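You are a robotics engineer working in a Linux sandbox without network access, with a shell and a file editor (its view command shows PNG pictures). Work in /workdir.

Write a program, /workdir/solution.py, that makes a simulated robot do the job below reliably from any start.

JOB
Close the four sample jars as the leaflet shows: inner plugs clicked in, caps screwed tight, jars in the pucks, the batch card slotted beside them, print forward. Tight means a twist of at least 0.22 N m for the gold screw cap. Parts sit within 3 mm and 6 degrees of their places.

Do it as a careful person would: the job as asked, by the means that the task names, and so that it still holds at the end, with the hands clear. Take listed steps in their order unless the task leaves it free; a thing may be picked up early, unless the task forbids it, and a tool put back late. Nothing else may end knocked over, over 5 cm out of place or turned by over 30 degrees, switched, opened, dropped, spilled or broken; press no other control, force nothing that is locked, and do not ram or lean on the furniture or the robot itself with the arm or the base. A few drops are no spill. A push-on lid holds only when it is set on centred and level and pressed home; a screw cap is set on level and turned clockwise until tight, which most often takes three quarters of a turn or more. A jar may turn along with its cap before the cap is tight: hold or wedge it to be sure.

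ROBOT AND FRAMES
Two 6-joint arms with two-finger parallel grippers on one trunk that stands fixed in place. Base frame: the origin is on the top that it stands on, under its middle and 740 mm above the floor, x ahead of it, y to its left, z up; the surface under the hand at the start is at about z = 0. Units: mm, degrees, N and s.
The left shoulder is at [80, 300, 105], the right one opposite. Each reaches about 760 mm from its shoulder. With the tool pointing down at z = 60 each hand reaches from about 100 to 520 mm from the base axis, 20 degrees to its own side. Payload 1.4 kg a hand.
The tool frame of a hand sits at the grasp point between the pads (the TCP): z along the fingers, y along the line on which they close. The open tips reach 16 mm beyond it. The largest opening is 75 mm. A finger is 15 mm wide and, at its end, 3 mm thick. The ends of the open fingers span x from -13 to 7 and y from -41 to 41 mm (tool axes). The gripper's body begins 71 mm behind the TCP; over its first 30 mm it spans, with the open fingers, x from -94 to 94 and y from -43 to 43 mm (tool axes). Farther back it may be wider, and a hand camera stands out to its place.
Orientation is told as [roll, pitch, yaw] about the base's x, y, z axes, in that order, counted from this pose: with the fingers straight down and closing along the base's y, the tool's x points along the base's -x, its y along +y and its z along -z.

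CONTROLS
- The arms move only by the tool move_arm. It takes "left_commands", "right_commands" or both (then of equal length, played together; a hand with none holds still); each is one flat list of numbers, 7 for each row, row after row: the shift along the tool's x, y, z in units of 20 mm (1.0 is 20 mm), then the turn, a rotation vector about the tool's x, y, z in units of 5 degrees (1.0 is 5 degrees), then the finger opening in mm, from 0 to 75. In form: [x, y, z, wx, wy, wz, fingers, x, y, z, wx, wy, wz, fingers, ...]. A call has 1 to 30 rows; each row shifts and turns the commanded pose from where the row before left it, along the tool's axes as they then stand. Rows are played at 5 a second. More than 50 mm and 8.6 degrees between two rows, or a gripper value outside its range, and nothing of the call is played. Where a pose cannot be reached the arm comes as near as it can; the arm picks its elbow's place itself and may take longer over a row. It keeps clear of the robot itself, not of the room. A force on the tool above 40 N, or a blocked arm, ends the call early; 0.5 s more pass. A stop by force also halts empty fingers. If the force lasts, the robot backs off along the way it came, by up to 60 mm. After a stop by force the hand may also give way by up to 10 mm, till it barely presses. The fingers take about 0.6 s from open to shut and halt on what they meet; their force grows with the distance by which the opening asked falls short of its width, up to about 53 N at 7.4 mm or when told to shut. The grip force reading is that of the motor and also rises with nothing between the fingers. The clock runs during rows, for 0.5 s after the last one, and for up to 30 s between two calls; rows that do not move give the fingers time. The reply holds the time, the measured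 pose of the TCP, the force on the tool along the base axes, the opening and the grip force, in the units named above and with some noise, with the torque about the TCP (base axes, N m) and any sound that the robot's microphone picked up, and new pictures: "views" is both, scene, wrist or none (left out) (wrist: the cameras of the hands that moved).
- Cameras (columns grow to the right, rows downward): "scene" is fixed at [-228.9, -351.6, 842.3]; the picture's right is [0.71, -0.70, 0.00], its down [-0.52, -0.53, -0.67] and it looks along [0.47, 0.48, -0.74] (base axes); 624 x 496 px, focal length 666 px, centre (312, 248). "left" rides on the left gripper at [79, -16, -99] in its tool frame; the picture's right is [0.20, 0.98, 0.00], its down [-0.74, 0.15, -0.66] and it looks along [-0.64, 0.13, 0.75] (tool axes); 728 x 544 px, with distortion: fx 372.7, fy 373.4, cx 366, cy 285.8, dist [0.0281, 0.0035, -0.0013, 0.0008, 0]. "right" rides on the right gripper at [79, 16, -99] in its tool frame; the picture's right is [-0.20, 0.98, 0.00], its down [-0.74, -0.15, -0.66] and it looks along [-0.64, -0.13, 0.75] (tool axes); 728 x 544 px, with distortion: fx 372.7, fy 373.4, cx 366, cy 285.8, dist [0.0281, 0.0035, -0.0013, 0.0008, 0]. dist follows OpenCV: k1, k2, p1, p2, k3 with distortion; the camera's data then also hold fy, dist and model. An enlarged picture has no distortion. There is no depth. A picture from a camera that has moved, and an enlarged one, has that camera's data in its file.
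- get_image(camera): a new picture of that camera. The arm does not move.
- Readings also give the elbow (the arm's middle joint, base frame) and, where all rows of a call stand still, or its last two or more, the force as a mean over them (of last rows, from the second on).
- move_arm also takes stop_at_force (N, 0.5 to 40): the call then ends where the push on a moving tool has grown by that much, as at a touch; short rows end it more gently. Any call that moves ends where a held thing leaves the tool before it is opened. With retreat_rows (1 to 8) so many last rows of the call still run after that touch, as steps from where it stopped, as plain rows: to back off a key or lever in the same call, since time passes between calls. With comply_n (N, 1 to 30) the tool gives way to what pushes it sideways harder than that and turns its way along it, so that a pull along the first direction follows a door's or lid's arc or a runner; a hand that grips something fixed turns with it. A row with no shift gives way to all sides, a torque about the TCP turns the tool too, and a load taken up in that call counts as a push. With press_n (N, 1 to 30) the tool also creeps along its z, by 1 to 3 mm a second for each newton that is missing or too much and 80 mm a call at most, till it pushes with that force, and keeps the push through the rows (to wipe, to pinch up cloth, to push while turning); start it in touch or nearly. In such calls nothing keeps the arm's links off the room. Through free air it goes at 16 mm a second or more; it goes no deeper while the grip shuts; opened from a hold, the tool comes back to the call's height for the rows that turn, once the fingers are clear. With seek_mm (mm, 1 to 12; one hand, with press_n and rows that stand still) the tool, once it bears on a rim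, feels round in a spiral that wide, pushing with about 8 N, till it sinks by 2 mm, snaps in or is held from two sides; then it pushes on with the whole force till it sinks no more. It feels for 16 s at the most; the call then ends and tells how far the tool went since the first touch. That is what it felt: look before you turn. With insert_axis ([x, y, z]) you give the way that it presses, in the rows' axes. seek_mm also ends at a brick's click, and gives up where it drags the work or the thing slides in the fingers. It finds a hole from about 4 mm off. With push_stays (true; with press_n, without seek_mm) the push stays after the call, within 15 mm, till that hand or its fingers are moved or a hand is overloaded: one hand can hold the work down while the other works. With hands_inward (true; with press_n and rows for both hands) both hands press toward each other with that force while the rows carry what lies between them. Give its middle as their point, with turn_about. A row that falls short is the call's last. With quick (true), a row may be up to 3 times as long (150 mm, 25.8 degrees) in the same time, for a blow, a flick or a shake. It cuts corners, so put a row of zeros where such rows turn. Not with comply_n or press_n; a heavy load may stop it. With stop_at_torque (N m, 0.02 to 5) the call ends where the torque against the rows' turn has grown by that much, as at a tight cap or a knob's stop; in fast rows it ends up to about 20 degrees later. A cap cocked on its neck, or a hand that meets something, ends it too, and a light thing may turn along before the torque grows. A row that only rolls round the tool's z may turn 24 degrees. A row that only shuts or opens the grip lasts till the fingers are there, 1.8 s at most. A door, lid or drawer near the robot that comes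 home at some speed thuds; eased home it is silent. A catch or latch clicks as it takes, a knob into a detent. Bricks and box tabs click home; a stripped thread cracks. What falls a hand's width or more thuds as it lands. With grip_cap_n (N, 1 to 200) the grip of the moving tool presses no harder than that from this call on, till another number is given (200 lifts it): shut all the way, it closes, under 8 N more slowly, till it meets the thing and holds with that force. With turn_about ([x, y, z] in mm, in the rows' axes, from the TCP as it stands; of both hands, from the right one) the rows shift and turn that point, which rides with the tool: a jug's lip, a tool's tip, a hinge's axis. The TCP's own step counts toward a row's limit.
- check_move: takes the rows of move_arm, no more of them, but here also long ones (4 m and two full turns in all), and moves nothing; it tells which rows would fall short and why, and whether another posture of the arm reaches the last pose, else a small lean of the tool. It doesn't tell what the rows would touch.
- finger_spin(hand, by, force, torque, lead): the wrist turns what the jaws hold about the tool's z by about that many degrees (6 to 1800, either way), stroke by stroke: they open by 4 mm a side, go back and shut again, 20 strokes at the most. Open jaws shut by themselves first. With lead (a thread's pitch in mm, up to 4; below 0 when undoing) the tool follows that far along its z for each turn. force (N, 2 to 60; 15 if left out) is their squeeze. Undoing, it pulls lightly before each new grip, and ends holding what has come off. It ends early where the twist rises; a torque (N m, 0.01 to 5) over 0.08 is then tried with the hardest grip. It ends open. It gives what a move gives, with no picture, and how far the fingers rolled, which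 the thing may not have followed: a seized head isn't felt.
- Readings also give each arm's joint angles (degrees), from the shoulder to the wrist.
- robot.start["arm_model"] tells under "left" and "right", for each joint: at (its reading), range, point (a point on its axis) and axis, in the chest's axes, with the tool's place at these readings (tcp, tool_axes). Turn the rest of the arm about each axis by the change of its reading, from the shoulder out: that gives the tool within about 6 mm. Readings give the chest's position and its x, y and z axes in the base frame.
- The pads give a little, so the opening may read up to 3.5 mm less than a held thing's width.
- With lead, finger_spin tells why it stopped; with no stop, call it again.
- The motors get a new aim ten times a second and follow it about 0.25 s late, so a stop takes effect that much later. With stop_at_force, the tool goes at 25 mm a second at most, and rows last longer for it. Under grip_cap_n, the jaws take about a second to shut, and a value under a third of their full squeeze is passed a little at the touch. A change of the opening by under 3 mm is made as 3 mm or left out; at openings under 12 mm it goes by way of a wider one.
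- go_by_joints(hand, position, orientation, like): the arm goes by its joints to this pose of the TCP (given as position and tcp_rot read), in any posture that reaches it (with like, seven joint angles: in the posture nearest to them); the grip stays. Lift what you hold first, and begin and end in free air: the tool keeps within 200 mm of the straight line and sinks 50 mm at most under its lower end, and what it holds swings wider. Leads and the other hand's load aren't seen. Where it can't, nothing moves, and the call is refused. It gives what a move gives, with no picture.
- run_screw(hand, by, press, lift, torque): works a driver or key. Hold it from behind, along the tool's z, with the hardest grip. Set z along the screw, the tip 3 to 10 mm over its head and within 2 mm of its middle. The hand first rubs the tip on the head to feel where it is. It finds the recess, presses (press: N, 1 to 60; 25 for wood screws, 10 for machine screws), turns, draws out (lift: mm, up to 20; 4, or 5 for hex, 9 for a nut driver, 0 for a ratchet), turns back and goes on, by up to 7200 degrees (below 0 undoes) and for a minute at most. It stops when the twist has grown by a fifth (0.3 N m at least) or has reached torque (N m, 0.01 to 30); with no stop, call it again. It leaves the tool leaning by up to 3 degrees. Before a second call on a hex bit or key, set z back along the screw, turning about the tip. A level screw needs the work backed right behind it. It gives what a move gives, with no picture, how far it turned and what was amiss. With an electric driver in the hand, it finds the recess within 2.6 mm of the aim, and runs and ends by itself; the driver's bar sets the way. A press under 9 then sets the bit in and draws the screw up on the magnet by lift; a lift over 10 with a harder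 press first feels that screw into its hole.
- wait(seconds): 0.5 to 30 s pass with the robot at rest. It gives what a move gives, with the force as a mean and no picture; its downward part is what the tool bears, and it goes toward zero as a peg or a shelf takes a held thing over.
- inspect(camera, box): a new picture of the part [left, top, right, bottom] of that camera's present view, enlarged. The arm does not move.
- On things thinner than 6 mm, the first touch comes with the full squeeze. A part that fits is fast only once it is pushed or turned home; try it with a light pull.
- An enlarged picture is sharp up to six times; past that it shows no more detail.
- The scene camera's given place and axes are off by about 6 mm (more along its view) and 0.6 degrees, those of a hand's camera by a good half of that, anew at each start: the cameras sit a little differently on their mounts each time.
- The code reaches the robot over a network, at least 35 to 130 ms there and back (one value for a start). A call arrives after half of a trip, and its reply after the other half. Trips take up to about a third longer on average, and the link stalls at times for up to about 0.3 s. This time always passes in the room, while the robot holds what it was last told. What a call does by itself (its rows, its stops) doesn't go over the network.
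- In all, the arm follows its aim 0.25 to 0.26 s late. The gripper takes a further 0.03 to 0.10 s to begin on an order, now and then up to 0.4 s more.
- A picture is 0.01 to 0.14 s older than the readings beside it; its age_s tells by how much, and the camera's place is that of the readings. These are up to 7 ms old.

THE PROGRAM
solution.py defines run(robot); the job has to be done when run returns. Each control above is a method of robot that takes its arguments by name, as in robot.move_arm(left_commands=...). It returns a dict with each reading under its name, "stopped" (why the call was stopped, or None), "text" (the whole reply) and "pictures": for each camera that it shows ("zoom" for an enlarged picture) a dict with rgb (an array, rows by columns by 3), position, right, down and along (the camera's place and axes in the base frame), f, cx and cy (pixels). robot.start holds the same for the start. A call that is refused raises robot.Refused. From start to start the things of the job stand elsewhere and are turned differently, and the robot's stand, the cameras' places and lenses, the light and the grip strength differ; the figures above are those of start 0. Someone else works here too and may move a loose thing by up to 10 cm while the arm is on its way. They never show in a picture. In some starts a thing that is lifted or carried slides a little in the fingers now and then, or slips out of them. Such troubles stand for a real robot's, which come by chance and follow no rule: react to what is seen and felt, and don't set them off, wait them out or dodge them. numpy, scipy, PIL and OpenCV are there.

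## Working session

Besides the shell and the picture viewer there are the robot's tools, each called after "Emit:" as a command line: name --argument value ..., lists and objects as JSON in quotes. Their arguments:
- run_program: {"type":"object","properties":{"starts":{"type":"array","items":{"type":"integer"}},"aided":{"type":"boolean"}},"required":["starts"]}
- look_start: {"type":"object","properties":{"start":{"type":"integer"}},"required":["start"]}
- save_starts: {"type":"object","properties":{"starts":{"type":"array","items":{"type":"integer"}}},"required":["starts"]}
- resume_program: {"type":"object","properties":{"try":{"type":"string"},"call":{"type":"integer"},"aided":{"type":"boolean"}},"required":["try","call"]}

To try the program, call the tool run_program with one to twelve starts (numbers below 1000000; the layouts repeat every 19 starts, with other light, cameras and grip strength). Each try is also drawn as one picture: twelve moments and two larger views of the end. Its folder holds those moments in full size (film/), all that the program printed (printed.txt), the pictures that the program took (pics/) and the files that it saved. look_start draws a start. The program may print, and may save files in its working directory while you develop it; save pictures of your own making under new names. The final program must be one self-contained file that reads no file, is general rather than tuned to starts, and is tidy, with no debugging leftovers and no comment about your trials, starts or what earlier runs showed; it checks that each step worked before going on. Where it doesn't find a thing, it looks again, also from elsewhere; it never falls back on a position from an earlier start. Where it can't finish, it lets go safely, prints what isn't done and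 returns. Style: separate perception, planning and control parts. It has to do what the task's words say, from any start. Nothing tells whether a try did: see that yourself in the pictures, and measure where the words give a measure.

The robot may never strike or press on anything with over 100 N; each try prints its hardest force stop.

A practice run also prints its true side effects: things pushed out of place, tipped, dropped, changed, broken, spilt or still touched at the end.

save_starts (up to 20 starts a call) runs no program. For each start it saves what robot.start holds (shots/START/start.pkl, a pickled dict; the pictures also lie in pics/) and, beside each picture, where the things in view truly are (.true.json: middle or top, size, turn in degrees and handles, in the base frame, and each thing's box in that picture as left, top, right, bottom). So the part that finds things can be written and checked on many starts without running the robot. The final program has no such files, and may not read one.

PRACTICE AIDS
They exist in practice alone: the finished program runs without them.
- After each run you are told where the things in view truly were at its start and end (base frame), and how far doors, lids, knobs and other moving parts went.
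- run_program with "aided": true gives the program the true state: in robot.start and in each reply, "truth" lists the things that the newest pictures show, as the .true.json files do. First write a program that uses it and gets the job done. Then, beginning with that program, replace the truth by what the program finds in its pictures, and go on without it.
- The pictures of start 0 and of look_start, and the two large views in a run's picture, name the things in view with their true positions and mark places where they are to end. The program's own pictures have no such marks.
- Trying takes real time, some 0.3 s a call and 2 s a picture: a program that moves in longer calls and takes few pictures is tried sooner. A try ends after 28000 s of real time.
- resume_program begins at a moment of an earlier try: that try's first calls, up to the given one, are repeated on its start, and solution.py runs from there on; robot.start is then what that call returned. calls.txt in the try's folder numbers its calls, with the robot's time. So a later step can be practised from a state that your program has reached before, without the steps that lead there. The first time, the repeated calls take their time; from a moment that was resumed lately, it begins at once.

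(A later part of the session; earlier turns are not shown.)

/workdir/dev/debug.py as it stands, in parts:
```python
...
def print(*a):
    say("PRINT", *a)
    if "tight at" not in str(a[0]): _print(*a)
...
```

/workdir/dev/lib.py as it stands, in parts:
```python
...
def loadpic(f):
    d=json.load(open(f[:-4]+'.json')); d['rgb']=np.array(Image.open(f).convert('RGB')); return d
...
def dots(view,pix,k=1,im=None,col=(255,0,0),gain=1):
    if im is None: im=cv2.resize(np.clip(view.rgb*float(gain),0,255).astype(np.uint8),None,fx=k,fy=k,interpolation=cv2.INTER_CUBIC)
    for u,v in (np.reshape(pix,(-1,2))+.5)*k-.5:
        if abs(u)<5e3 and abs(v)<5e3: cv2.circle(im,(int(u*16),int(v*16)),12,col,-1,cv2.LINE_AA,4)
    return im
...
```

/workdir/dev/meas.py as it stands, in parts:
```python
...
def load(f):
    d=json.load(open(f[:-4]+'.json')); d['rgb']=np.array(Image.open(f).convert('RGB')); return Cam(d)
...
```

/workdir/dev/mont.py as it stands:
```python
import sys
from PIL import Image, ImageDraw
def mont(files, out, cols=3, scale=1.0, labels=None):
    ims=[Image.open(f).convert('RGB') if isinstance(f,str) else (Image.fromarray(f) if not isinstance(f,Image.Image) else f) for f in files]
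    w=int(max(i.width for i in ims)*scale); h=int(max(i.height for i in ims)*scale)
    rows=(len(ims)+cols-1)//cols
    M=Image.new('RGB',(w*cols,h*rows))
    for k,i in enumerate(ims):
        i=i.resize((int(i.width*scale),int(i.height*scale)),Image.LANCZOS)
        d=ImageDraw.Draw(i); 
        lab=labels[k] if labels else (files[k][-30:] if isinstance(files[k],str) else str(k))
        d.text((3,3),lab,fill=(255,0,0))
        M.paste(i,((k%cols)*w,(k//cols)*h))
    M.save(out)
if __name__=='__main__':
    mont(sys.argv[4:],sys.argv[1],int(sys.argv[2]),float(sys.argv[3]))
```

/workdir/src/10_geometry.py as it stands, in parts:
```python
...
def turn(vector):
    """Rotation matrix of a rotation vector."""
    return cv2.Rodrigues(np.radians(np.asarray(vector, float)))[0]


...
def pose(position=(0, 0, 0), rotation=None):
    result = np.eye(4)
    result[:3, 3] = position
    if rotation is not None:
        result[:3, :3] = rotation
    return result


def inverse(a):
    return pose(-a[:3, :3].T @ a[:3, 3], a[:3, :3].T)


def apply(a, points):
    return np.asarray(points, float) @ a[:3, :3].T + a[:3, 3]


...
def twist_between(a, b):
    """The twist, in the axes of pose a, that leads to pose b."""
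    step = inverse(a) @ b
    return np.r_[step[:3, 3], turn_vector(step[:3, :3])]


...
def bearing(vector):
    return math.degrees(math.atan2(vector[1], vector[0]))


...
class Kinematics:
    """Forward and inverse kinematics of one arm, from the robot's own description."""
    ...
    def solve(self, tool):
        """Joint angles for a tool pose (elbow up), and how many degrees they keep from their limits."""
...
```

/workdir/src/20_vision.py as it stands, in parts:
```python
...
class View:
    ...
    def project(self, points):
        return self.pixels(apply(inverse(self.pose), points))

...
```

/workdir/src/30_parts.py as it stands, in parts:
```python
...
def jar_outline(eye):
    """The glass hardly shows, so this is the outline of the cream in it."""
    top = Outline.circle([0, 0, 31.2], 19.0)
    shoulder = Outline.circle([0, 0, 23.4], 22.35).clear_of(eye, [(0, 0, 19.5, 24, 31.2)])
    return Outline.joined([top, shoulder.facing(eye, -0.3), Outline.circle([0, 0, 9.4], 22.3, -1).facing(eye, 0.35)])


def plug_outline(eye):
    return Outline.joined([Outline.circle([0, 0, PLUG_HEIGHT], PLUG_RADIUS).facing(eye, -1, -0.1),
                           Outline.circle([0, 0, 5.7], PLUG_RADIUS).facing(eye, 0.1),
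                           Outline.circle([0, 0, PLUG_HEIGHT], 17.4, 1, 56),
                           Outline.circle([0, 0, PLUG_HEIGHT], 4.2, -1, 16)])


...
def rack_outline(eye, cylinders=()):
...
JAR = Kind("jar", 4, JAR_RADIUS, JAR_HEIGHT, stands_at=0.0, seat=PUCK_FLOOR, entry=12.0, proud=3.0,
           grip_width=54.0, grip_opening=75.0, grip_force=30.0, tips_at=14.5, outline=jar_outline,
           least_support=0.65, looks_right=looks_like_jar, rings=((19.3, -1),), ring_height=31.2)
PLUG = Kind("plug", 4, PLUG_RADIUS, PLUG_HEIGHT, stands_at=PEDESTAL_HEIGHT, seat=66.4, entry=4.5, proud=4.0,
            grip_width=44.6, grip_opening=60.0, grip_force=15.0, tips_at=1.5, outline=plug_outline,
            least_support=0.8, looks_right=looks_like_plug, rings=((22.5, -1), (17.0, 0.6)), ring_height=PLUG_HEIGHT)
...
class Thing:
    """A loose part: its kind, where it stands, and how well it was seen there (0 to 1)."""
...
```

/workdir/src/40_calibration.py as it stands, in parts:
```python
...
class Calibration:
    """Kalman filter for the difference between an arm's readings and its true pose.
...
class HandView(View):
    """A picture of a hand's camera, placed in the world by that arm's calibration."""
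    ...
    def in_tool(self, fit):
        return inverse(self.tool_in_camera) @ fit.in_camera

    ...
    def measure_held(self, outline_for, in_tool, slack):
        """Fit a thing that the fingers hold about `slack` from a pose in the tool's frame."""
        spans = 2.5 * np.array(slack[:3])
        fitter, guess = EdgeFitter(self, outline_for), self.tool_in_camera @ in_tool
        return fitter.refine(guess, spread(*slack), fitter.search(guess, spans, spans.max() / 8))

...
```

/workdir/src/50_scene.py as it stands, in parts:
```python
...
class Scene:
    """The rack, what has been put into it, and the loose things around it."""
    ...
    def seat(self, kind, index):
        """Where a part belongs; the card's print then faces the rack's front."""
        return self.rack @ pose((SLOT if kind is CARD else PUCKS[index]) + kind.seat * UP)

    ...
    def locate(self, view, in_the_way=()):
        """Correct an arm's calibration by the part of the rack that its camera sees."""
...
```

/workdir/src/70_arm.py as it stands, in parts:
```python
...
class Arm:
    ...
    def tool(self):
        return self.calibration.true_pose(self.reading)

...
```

View /workdir/runs/017_start14/film.png

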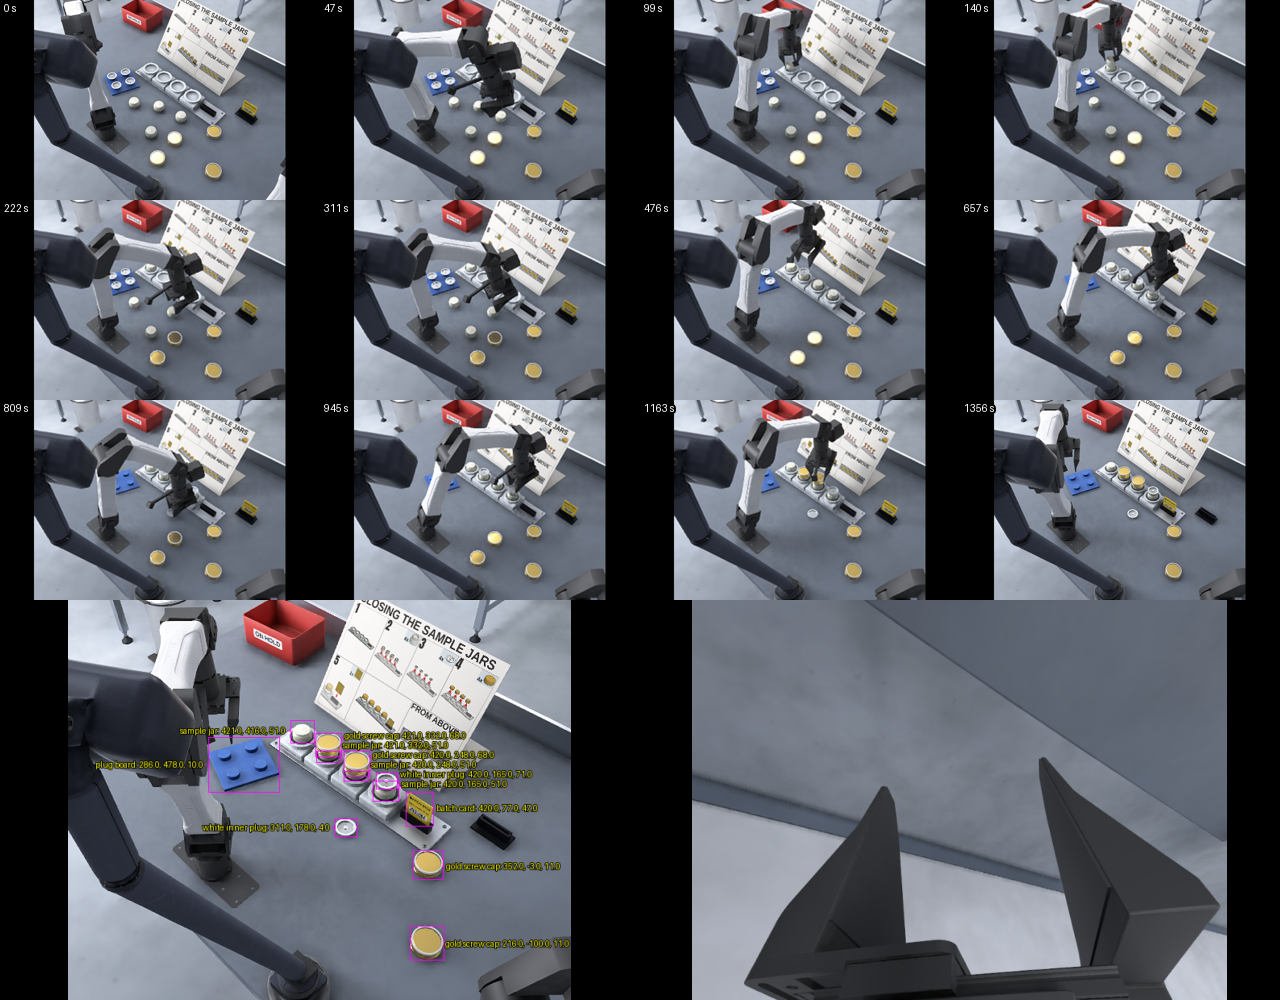

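```bash
cd /workdir && sed -n 121,260p runs/017_start14/dev.txt | cut -c1-200; ls runs/017_start14/ | head -50
```

```text
[569 #523]   confirm plug True 0.92/129 r0.67/26 [276.7 522.6  20. ] moved [-0.4 -0.   0. ] T[268, 521]z[20.0, 27.0]t0y-112
[573 #529]   confirm plug True 0.89/124 r0.00/0 [277.6 520.9  20. ] moved [ 0.9 -1.7  0. ] T[268, 521]z[20.0, 27.0]t0y-112
[583 #539]   grip w 43.3 14.2
[589 #542]   held 0.77/94 [ 0.3 -1.4  0.7 -0.2 -0.5 -0. ] R0.71/152 w 43.3
[593 #548]   held 0.83/101 [-0.1 -0.   0.1  0.1 -0.   0. ] R0.69/135 w 43.3
[599 #555]   down [ 1.4  0.1  2.9 -0.  -0.6 -0.1] [0.6, -0.7, 4.0]
[604 #559]   seated plug 0.93/129 R0.72/161 [ -0.9  -5.2   3.  -17.3   3.9  -0. ] T[419, 160]z[60.0, 86.0]t18y-157
[604 #559] PRINT the plug of puck 4: the plug does not lie at its place
[606 #561] PLAN left plug [419.7 156.9  69.4] -> [420.7 162.1  66.4] merit 14.0 lean 12 grip [-3.5  0.  19.4] heading 0 cpu 1.1
[609 #563]   confirm plug False 0.27/37 R0.76/157 [419.7 156.9  69.4] moved [0. 0. 0.] T[419, 160]z[60.0, 86.0]t18y-157
[609 #563]  take_in R0.76/157 [0, 1, 0, 0]
[613 #566]  take_in R0.75/178 [0, 1, 0, 0]
[618 #569]  take_in R0.88/205 [0, 1, 0, 0]
[626 #572]  take_in r0.83/80 [0, 1, 0, 0]
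[626 #572] things cap(115,81,0) cap(221,90,0) cap(211,-98,0) cap(349,-3,0) card(510,-54,12) jar(426,413,34) plug(338,496,20)
[626 #572] PRINT the plug of puck 4: a plug was no longer where it had been seen
[630 #574] PLAN left plug [337.6 496.4  20. ] -> [420.7 162.1  66.4] merit 6.3 lean 12 grip [-3.5  0.  19.4] heading 0 cpu 1.2
[637 #576]   confirm plug True 0.94/132 r0.66/40 [337.5 496.4  20. ] moved [-0.2  0.   0. ] T[329, 496]z[20.0, 27.0]t0y-112
[641 #582]   confirm plug True 0.94/131 r0.75/33 [337.  495.8  20. ] moved [-0.5 -0.6  0. ] T[329, 496]z[20.0, 27.0]t0y-112
[651 #592]   grip w 43.3 13.8
[657 #595]   held 0.79/96 [ 0.9 -0.3  0.  -0.1 -0.6  0. ] R0.72/155 w 43.3
[661 #601]   held 0.78/94 [-0.5 -0.1  0.5  0.4  0.1  0. ] r0.63/124 w 43.3
[665 #607]   held 0.79/95 [ 0.1 -0.  -0.1 -0.1 -0.  -0. ] r0.63/125 w 43.3
[677 #622]   held 0.80/97 [ 0.2  0.  -0.2 -0.3 -0.1 -0. ] R0.66/139 w 43.3
[681 #628]   held 0.79/95 [-0.   0.   0.   0.3 -0.   0. ] R0.66/134 w 43.3
[693 #643]   held 0.76/92 [-0.  -0.   0.  -0.1  0.  -0. ] R0.67/145 w 43.3
[697 #649]   held 0.75/91 [ 0.1  0.1 -0.1  0.1 -0.3  0. ] r0.63/124 w 43.3
[707 #661] PRINT the plug of puck 4: the plug did not go down into its place
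[710 #663]   held 0.82/99 [-0.1 -0.1  0.2 -0.  -0.1  0. ] r0.81/86 w 43.3
[713 #667]   held 0.81/97 [-0.1 -0.   0.2  0.1  0.1  0. ] r0.78/66 w 43.3
[722 #678]   down [-0.3 -0.6  0.4  0.  -0.3  0.1] [0.1, -0.6, 1.0]
[725 #680] PLAN left plug [310. 180.   0.] -> [420.7 162.1  66.4] merit 14.0 lean 12 grip [-3.5  0.  19.4] heading 0 cpu 0.2
[727 #682]   confirm plug True 0.96/134 R0.75/134 [309.7 179.8   0. ] moved [-0.3 -0.2  0. ] T[309, 179]z[0.0, 7.0]t0y-173
[731 #688]   confirm plug True 0.82/113 r0.77/81 [310.  180.3   0. ] moved [0.3 0.4 0. ] T[309, 179]z[0.0, 7.0]t0y-173
[740 #696]   grip w 43.1 12.8
[744 #699]   held 0.81/99 [ 0.5  0.1 -0.6 -0.  -0.7 -0. ] R0.70/148 w 43.1
[748 #705]   held 0.81/99 [-0.5 -0.1  0.6  0.2  0.3  0. ] R0.67/138 w 43.1
[752 #711]   held 0.80/98 [ 0.3  0.1 -0.3 -0.1 -0.2 -0. ] R0.69/136 w 43.1
[763 #725]   held 0.80/97 [ 0.4  0.1 -0.4  0.1 -0.4  0. ] R0.71/152 w 43.1
[767 #731]   held 0.79/96 [-0.5 -0.1  0.5 -0.   0.1  0. ] R0.71/139 w 43.1
[778 #745]   held 0.80/98 [ 0.1  0.  -0.1 -0.   0.3  0. ] R0.67/145 w 43.1
[783 #751]   held 0.75/92 [-0.3 -0.2  0.5 -0.2 -1.6 -0. ] R0.68/134 w 43.1
[787 #757]   held 0.71/87 [ 0.9  0.3 -0.8  0.3 -1.  -0. ] R0.69/136 w 43.1
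[791 #763]   held 0.73/90 [ 0.2  0.1 -0.1  0.4 -0.6  0. ] R0.76/154 w 43.1
[801 #775] PRINT the plug of puck 4: the plug did not go down into its place
[804 #777]   held 0.75/92 [-0.6 -0.3  0.9 -0.3 -0.4 -0. ] r0.82/88 w 43.1
[808 #783]   held 0.78/95 [-0.2 -0.   0.2  0.1  0.   0. ] r0.77/65 w 43.1
[809 #785]   held 0.73/89 [ 0.1 -0.  -0.1 -0.1 -0.  -0. ] r0.75/59 w 43.1
[815 #792]   down [ 0.3 -0.6  0.8 -0.  -0.4 -0.2] [0.4, -0.3, 0.4]
[817 #794] PLAN left plug [310. 180.   0.] -> [420.7 162.1  66.4] merit 14.0 lean 12 grip [-3.5  0.  19.4] heading 0 cpu 0.1
[819 #796]   confirm plug True 0.93/129 R0.81/142 [309.6 179.9   0. ] moved [-0.4 -0.1  0. ] T[309, 179]z[0.0, 7.0]t0y-174
[822 #799]   confirm plug True 0.83/114 R0.83/90 [310.  179.8   0. ] moved [ 0.4 -0.   0. ] T[309, 179]z[0.0, 7.0]t0y-174
[831 #809]   grip w 43.1 14.7
[836 #812]   held 0.78/95 [ 0.4 -0.3 -0.7 -0.1 -0.8 -0. ] R0.72/151 w 43.1
[840 #818]   held 0.80/97 [-0.4 -0.1  0.4  0.   0.1  0. ] R0.71/141 w 43.1
[851 #832]   held 0.70/86 [ 0.6  0.1 -0.4  0.3 -1.   0. ] R0.69/147 w 43.1
[855 #838]   held 0.74/90 [-0.7 -0.2  0.6 -0.1  0.6  0. ] R0.71/140 w 43.1
[868 #853]   held 0.74/90 [ 0.5  0.1 -0.4 -0.3 -1.3 -0. ] R0.71/150 w 43.1
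[872 #859]   held 0.74/90 [-0.2 -0.1  0.2 -0.   0.1  0. ] R0.69/135 w 43.1
[876 #865]   held 0.70/85 [ 0.2  0.1 -0.1  0.5 -0.4  0. ] r0.63/127 w 43.1
[880 #871]   held 0.70/85 [-0.   0.   0.  -0.1  0.1  0. ] R0.69/140 w 43.1
[880 #873]   held 0.75/91 [-0.3 -0.1  0.2 -0.1  0.2  0. ] R0.69/137 w 43.1
[888 #881] PRINT the plug of puck 4: the plug did not go down into its place
[891 #883]   held 0.78/95 [-0.1 -0.1  0.1 -0.2 -0.5 -0. ] r0.81/88 w 43.1
[894 #888]   held 0.78/95 [-0.1 -0.   0.1 -0.  -0.  -0. ] r0.81/69 w 43.1
[900 #895]   down [ 1.4 -0.  -0.3 -0.1 -0.2  0.1] [0.4, -0.5, 0.7]
[903 #897] PLAN left plug [310. 180.   0.] -> [420.7 162.1  66.4] merit 14.0 lean 12 grip [-3.5  0.  19.4] heading 0 cpu 0.1
[904 #899]   confirm plug True 0.93/129 R0.83/143 [310.8 179.1   0. ] moved [ 0.8 -0.9  0. ] T[310, 178]z[0.0, 7.0]t0y-173
[909 #905]   confirm plug True 0.83/116 r0.77/86 [310.4 178.6   0. ] moved [-0.4 -0.5  0. ] T[310, 178]z[0.0, 7.0]t0y-173
[918 #915]   grip w 43.1 12.8
[923 #918]   held 0.75/91 [ 0.4  0.1 -0.5 -0.2 -0.6 -0. ] R0.68/144 w 43.1
[927 #924]   held 0.77/94 [ 0.1  0.1 -0.   0.3 -0.1  0. ] r0.64/130 w 43.1
[931 #930]   held 0.79/96 [-0.1 -0.   0.1 -0.2  0.1 -0. ] r0.65/128 w 43.1
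[942 #944]   held 0.75/91 [ 0.4  0.  -0.3 -0.1 -0.7 -0. ] R0.69/144 w 43.1
[945 #949]   held 0.80/97 [-0.1 -0.1  0.2  0.  -1.1  0. ] R0.67/137 w 43.1
[956 #962]   held 0.75/91 [ 0.5  0.1 -0.3 -0.1 -1.7 -0. ] R0.73/154 w 43.1
[960 #968]   held 0.76/93 [-0.3 -0.1  0.4 -0.1 -0.8  0. ] R0.67/139 w 43.1
[970 #980] PRINT the plug of puck 4: the plug did not go down into its place
[974 #982]   held 0.75/92 [-0.3 -0.1  0.4 -0.  -0.4  0. ] r0.75/75 w 43.1
[978 #988]   held 0.74/91 [-0.  -0.   0.  -0.1  0.  -0. ] r0.74/59 w 43.1
[984 #996]   down [ 2.3 -1.1  0.4 -0.2 -0.1 -0. ] [0.2, -0.2, 0.6]
[987 #998] == the cap of puck 2 real 826
[987 #998] PLAN left cap [220.7  90.3   0. ] -> [424.6 330.   57. ] merit 14.0 lean 12 grip [-3.5  0.  22.9] heading 0 cpu 0.1
[990 #1000]   confirm cap True 0.96/130 r0.84/64 [221.4  89.3   0. ] moved [ 0.7 -1.   0. ] T[222, 88]z[0.0, 21.0]t0y-110
[994 #1005]   confirm cap True 0.81/110 r0.98/42 [222.1  89.8   0. ] moved [0.7 0.5 0. ] T[222, 88]z[0.0, 21.0]t0y-110
[1004 #1015]   grip w 54.9 40.4
[1010 #1018]   held 0.76/81 [-0.1 -0.1 -0.8 -0.4 -0.6 -0. ] R0.88/101 w 54.9
[1014 #1024]   held 0.94/101 [-0.1  0.2 -0.   0.4  0.3  0. ] R0.83/95 w 54.9
[1018 #1030]   held 0.87/94 [ 0.2  0.  -0.2 -0.  -0.1 -0. ] R0.85/98 w 54.9
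[1026 #1039]   down [ 0.6 -0.5  2.6  0.2 -0.2 -0.2] [-0.6, -0.1, 1.0]
[1034 #1044]   turn 60 F7 twist 0.10
[1040 #1048]   seated cap 0.90/123 r0.74/67 [-0.1  1.9  2.5  0.5  0.1  0.1] T[420, 333]z[60.0, 81.0]t0y-82
[1059 #1065]   turn 104 F0 twist 0.03
[1077 #1077]   turn 104 F14 twist 0.10
[1096 #1088]   turn 104 F14 twist 0.10
[1115 #1100]   turn 104 F14 twist 0.19
[1133 #1115]   turn 104 F36 twist 0.37
[1136 #1118]   seated cap 0.82/111 R0.72/106 [1.2 0.1 0.  0.2 0.2 0. ] T[421, 332]z[58.0, 79.0]t0y-81
[1136 #1118] PRINT cap 2 is tight at 0.34 N m
[1136 #1118] == the cap of puck 3 real 962
[1136 #1119] PLAN left cap [115.1  80.8   0. ] -> [422.7 246.   57. ] merit 14.0 lean 12 grip [-3.5  0.  22.9] heading 0 cpu 0.4
[1142 #1121]   confirm cap True 0.94/128 r1.00/23 [114.3  80.9   0. ] moved [-0.8  0.1  0. ] T[116, 77]z[0.0, 21.0]t0y-99
[1147 #1127]   confirm cap True 0.82/111 r0.00/0 [114.8  81.1   0. ] moved [0.5 0.2 0. ] T[116, 77]z[0.0, 21.0]t0y-99
[1152 #1132]   grip w 54.7 40.5
[1159 #1135]   held 0.81/87 [ 0.2  0.5 -0.7  0.  -0.3 -0. ] R0.83/144 w 54.7
[1163 #1141]   held 0.82/88 [ 0.  0. -0.  0. -0. -0.] R0.76/132 w 54.7
[1167 #1147]   held 0.85/91 [-0.1  0.   0.1  0.1  0.   0. ] R0.83/144 w 54.7
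[1176 #1158]   down [ 0.8  0.1  2.6 -0.1 -0.6  0. ] [0.2, 1.5, 2.2]
[1184 #1163]   turn 60 F7 twist 0.07
[1190 #1167]   seated cap 0.93/127 R0.79/101 [-0.1  0.4  1.9  0.5 -0.1 -0. ] T[419, 248]z[60.0, 81.0]t0y-62
[1207 #1181]   turn 104 F0 twist 0.04
[1226 #1194]   turn 104 F14 twist 0.09
[1247 #1208]   turn 104 F14 twist 0.09
[1266 #1220]   turn 104 F14 twist 0.20
[1283 #1232]   turn 104 F36 twist 0.37
[1285 #1235]   seated cap 0.81/110 R0.73/140 [ 0.3 -0.2 -0.1  0.1  0.1  0. ] T[420, 248]z[58.0, 79.0]t0y-59
[1285 #1235] PRINT cap 3 is tight at 0.33 N m
[1285 #1235] == the batch card real 1106
[1285 #1235] PLAN right card [509.6 -54.5  12. ] -> [418.6  76.1   6. ] merit 9.0 lean 30 grip [-0.  -6.9 44.7] heading 59 cpu 1.0
[1299 #1242]   confirm card True 0.99/92 R0.89/119 [509.  -54.7  12. ] moved [-0.7 -0.3  0. ] T[514, -51]z[12.0, 82.0]t0y-92
[1304 #1248]   confirm card True 0.98/97 R0.85/94 [508.2 -55.1  12. ] moved [-0.7 -0.3  0. ] T[514, -51]z[12.0, 82.0]t0y-92
[1312 #1254]   grip w 1.3 26.4
[1317 #1257]   held 0.96/74 [ 1.2 -1.9  0.1  0.  -0.  -0.3] r0.82/78 w 1.3
[1321 #1263]   held 0.97/75 [ 0.  -0.2 -0.  -0.1 -0.1  0. ] r0.90/82 w 1.3
[1344 #1286]   down [-1.5 -1.5  6.3  0.   0.4  0.1] [2.7, 1.8, 3.0]
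[1350 #1290]   seated card 1.00/99 R0.86/196 [ 0.7 -0.7  5.2 -0.2  0.1  0. ] T[420, 77]z[12.0, 82.0]t0y-90
[1356 #1291] PRINT Not done: the jar of puck 1 (the left arm stopped in row 1 (left hand): the force on the tool passed its limit at 40 N (the readings are from after the stop); the commanded pose is 
[1356 #1291] PRINT Not done: the plug of puck 4 (the plug did not go down into its place)
[1356 #1291] END real 1171
calls.txt
dev.txt
film
film.png
log.pkl
o0060_seated_jar.jpg
o0064_confirm.jpg
o0321_seated_jar.jpg
o0359_seated_jar.jpg
o0402_seated_jar.jpg
o0443_seated_plug.jpg
o0508_seated_plug.jpg
o0559_seated_plug.jpg
o0563_confirm.jpg
o0865_held.jpg
o0871_held.jpg
o1048_seated_cap.jpg
o1118_seated_cap.jpg
o1167_seated_cap.jpg
o1235_seated_cap.jpg
o1242_confirm.jpg
o1248_confirm.jpg
o1257_held.jpg
o1263_held.jpg
o1290_seated_card.jpg
pics
printed.txt
solution.py
```

```bash
cd /workdir && ls runs/017_start14/pics | head -8; ls runs/017_start14/pics | wc -l; sed -n 536,562p runs/017_start14/calls.txt | cut -c1-200; cat dev/lib.py
```

```text
000_left.json
000_left.png
000_right.json
000_right.png
000_scene.json
000_scene.png
004_left.json
004_left.png
288
536 579.2 s move_arm
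537 580.0 s move_arm
538 580.8 s move_arm
539 582.9 s move_arm
540 583.9 s move_arm
541 589.2 s move_arm
542 589.2 s get_image
543 590.2 s move_arm
544 591.0 s move_arm
545 591.7 s move_arm
546 592.5 s move_arm
547 593.2 s move_arm
548 593.3 s get_image
549 594.2 s move_arm
550 595.0 s move_arm
551 595.8 s move_arm
552 596.5 s move_arm
553 597.3 s move_arm
554 598.0 s move_arm
555 599.4 s move_arm
556 600.5 s move_arm
557 602.1 s move_arm
558 603.5 s move_arm
559 603.6 s get_image
560 605.0 s move_arm
561 606.4 s move_arm
562 609.0 s move_arm
import glob,pickle,json,sys,time
sys.path.insert(0,'/workdir/dev')
for _f in sorted(glob.glob('/workdir/src/*.py')): exec(compile(open(_f).read(),_f,'exec'))
from mont import mont
from PIL import Image
def loadpic(f):
    d=json.load(open(f[:-4]+'.json')); d['rgb']=np.array(Image.open(f).convert('RGB')); return d
def rd(L,h): return pose(L[h+'_position'],Rotation.from_euler('xyz',L[h+'_tcp_rot'],degrees=True).as_matrix()@FINGERS_DOWN)
def dots(view,pix,k=1,im=None,col=(255,0,0),gain=1):
    if im is None: im=cv2.resize(np.clip(view.rgb*float(gain),0,255).astype(np.uint8),None,fx=k,fy=k,interpolation=cv2.INTER_CUBIC)
    for u,v in (np.reshape(pix,(-1,2))+.5)*k-.5:
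        if abs(u)<5e3 and abs(v)<5e3: cv2.circle(im,(int(u*16),int(v*16)),12,col,-1,cv2.LINE_AA,4)
    return im
def rays(view,uv):
    K=np.array([[view.focal[0],0,view.centre[0]],[0,view.focal[1],view.centre[1]],[0,0,1]])
    n=cv2.undistortPoints(np.array(uv,float).reshape(-1,1,2),K,view.distortion)[:,0]
    return np.c_[n,np.ones(len(n))]
np.set_printoptions(precision=2,suppress=True,linewidth=170)
```

View /workdir/runs/017_start14/o0559_seated_plug.jpg

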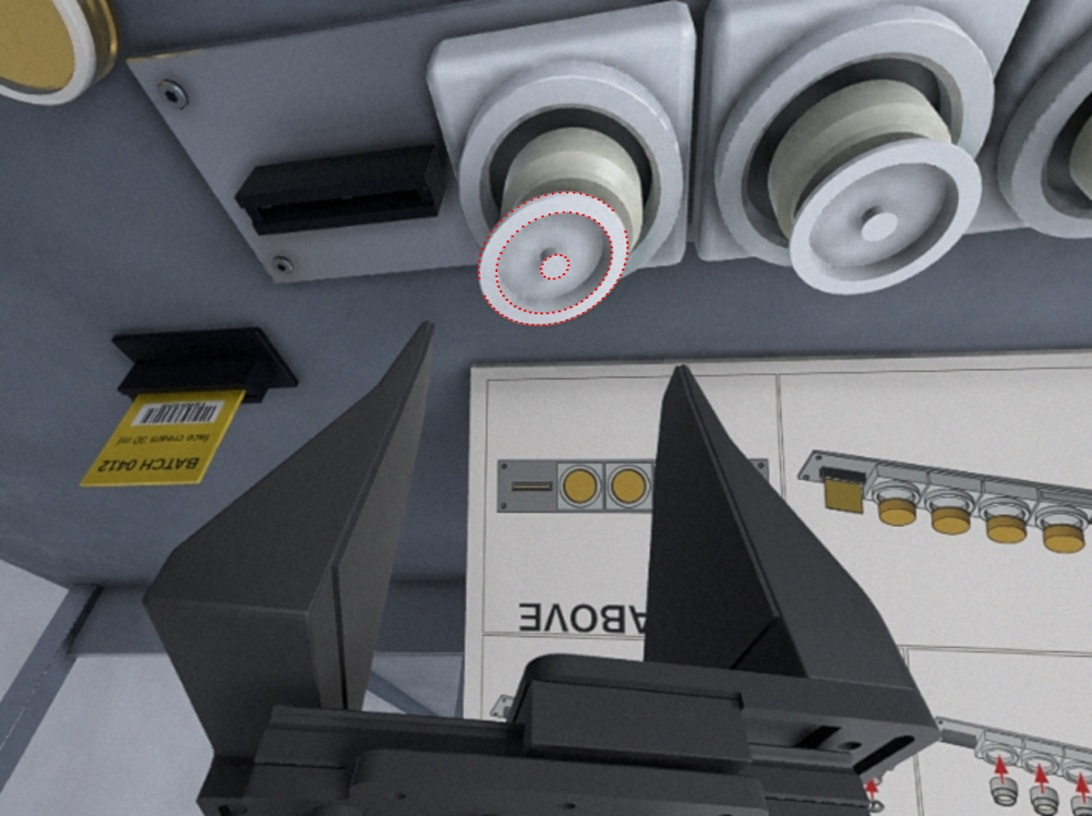

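```bash
cd /workdir/dev && ls ../runs/017_start14/pics | sed -n 100,140p | tr '\n' ' '; cat > v1.py <<'E'
from lib import *
run='../runs/017_start14/'
start,LOG,VIEWS=pickle.load(open(run+'log.pkl','rb'))
for i in range(538,560):
    c,a,r=LOG[i]
    if 'left_position' in r: print(i+1,c,r['left_position'],r['left_tcp_rot'],r['left_force'],r['left_width'],r['left_finger_force'], len(a.get('left_commands',[]))//7)
    else: print(i+1,c)
print([v[0] for v in VIEWS][45:70])
E
python3 v1.py
```

```text
175_left.png 181_left.json 181_left.png 197_left.json 197_left.png 200_left.json 200_left.png 219_left.json 219_left.png 225_left.json 225_left.png 232_left.json 232_left.png 248_left.json 248_left.png 254_left.json 254_left.png 272_left.json 272_left.png 279_left.json 279_left.png 284_left.json 284_left.png 300_left.json 300_left.png 306_left.json 306_left.png 320_left.json 320_left.png 326_left.json 326_left.png 332_left.json 332_left.png 338_left.json 338_left.png 345_left.json 345_left.png 357_left.json 357_left.png 362_left.json 362_left.png 539 move_arm [265.5, 519.9, 40.2] [2.1, -12.4, 45.3] [0.3, 0.8, 0.2] 43.3 14.2 2
540 move_arm [264.5, 519.6, 50.6] [2.1, -12.1, 45.4] [-1.3, 0.2, -0.9] 43.3 13.5 2
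541 move_arm [417.0, 164.1, 108.2] [1.0, -12.4, -21.1] [-0.3, 0.1, -0.9] 43.3 14.0 23
542 get_image
543 move_arm [417.7, 164.1, 96.6] [1.1, -12.2, -21.6] [-0.1, -0.1, 0.1] 43.3 13.7 1
544 move_arm [417.8, 162.8, 95.1] [0.9, -11.7, -21.2] [1.9, -0.5, 2.4] 43.3 13.7 1
545 move_arm [417.7, 163.6, 95.3] [0.8, -11.5, -21.1] [-1.1, -0.1, -1.0] 43.3 14.2 1
546 move_arm [419.2, 163.8, 95.6] [1.1, -11.9, -21.5] [1.4, -0.9, 0.7] 43.3 13.8 1
547 move_arm [418.6, 163.4, 96.1] [1.1, -12.0, -21.6] [1.6, -1.5, 0.7] 43.3 13.7 1
548 get_image
549 move_arm [418.1, 163.5, 95.9] [1.1, -11.9, -21.2] [-4.0, 2.2, -1.6] 43.3 14.4 1
550 move_arm [418.5, 163.5, 93.2] [0.4, -12.0, -21.0] [0.9, -0.9, 0.9] 43.3 13.4 1
551 move_arm [417.5, 164.5, 92.4] [0.8, -11.8, -21.1] [-4.4, 1.4, -1.4] 43.3 14.0 1
552 move_arm [418.5, 163.6, 92.6] [0.9, -11.9, -21.1] [-1.1, 1.2, 0.0] 43.3 13.2 1
553 move_arm [418.5, 163.4, 92.8] [0.9, -12.0, -21.5] [-1.7, 0.6, -0.7] 43.3 13.8 1
554 move_arm [418.6, 163.3, 92.8] [0.9, -12.0, -21.5] [-0.9, 0.0, -0.4] 43.3 13.9 1
555 move_arm [419.6, 163.2, 88.5] [0.8, -12.5, -21.4] [0.6, -0.7, 4.0] 43.3 13.6 4
556 move_arm [419.4, 163.2, 87.9] [0.8, -12.3, -21.4] [-0.6, 0.2, 0.9] 60.2 0.0 2
557 move_arm [418.9, 164.5, 133.1] [0.8, -12.3, -21.3] [-4.5, 1.3, -2.9] 60.2 0.0 5
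558 move_arm [418.8, 163.7, 130.3] [0.3, -12.4, -21.2] [0.2, -0.1, 0.3] 60.2 0.0 4
559 get_image
560 move_arm [418.4, 163.6, 130.5] [0.3, -12.3, -21.3] [0.1, -1.0, 0.0] 72.4 0.0 2
[347, 359, 364, 370, 383, 388, 402, 404, 410, 422, 428, 443, 456, 462, 475, 481, 487, 493, 508, 523, 529, 542, 548, 559, 563]
```

```bash
cd /workdir/dev && cat > rv.py <<'E'
# replay helper: rebuild the views of a run
from lib import *
class Run:
    def __init__(s,run):
        s.dir=glob.glob(f'/workdir/runs/{run}*')[0]+'/'
        s.start,s.LOG,s.VIEWS=pickle.load(open(s.dir+'log.pkl','rb'))[:3]
        s.pics=[p for p in sorted(glob.glob(s.dir+'pics/*.png'),key=lambda p:int(p.split('/')[-1].split('_')[0])) if not p.split('/')[-1].startswith('000')]
        s.kin={h:Kinematics(s.start,h) for h in('left','right')}
    def view(s,call):
        k=[v[0] for v in s.VIEWS].index(call); c,side,reading,tic,width,state,cov,load=s.VIEWS[k][:8]
        cal=Calibration(s.kin[side]); cal.state=state.copy(); cal.covariance=cov.copy(); cal.angles=s.kin[side].solve(reading)[0]
        v=HandView(loadpic(s.pics[k]),cal,reading,tic,width); v.load=load; v.side=side
        return v
E
cat > v2.py <<'E'
from rv import *
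R=Run('017'); print(len(R.pics),len(R.VIEWS))
rack=pose([423.6,288.,0],turn([0,0,bearing(np.array([426.6-420.7,414-162.1]))-90]))
ims=[]
for call in (542,548):
    v=R.view(call); sc=Scene(); sc.rack=rack; sc.seated=[(JAR,i) for i in (1,2,3)]+[(PLUG,1),(PLUG,2)]
    fit=v.measure_held(PLUG.outline,v.load[1],(2,2,3,3,4,0.01)); it=v.in_tool(fit)
    print(sc.locate(v,[Thing(PLUG,v.tool@it,1)]), twist_between(sc.seat(PLUG,3),v.tool@it))
    eye=lambda P: apply(inverse(P),v.pose[:3,3])
    im=dots(v,v.project(apply(rack,rack_outline(eye(rack)).points)),3)
    J=sc.seat(JAR,3); im=dots(v,v.project(apply(J,jar_outline(eye(J)).points)),3,im,(0,255,0))
    P=v.tool@it; im=dots(v,v.project(apply(P,plug_outline(eye(P)).points)),3,im,(0,0,255))
    ims.append(im[150:1150,600:1600])
Image.fromarray(np.hstack(ims)).save('/tmp/a.png')
E
python3 v2.py
```

```text
141 141
True [ -1.35   0.23  22.42  -0.08  -0.42 -19.38]
True [  0.36  -0.    10.32   0.28  -0.16 -19.82]
```

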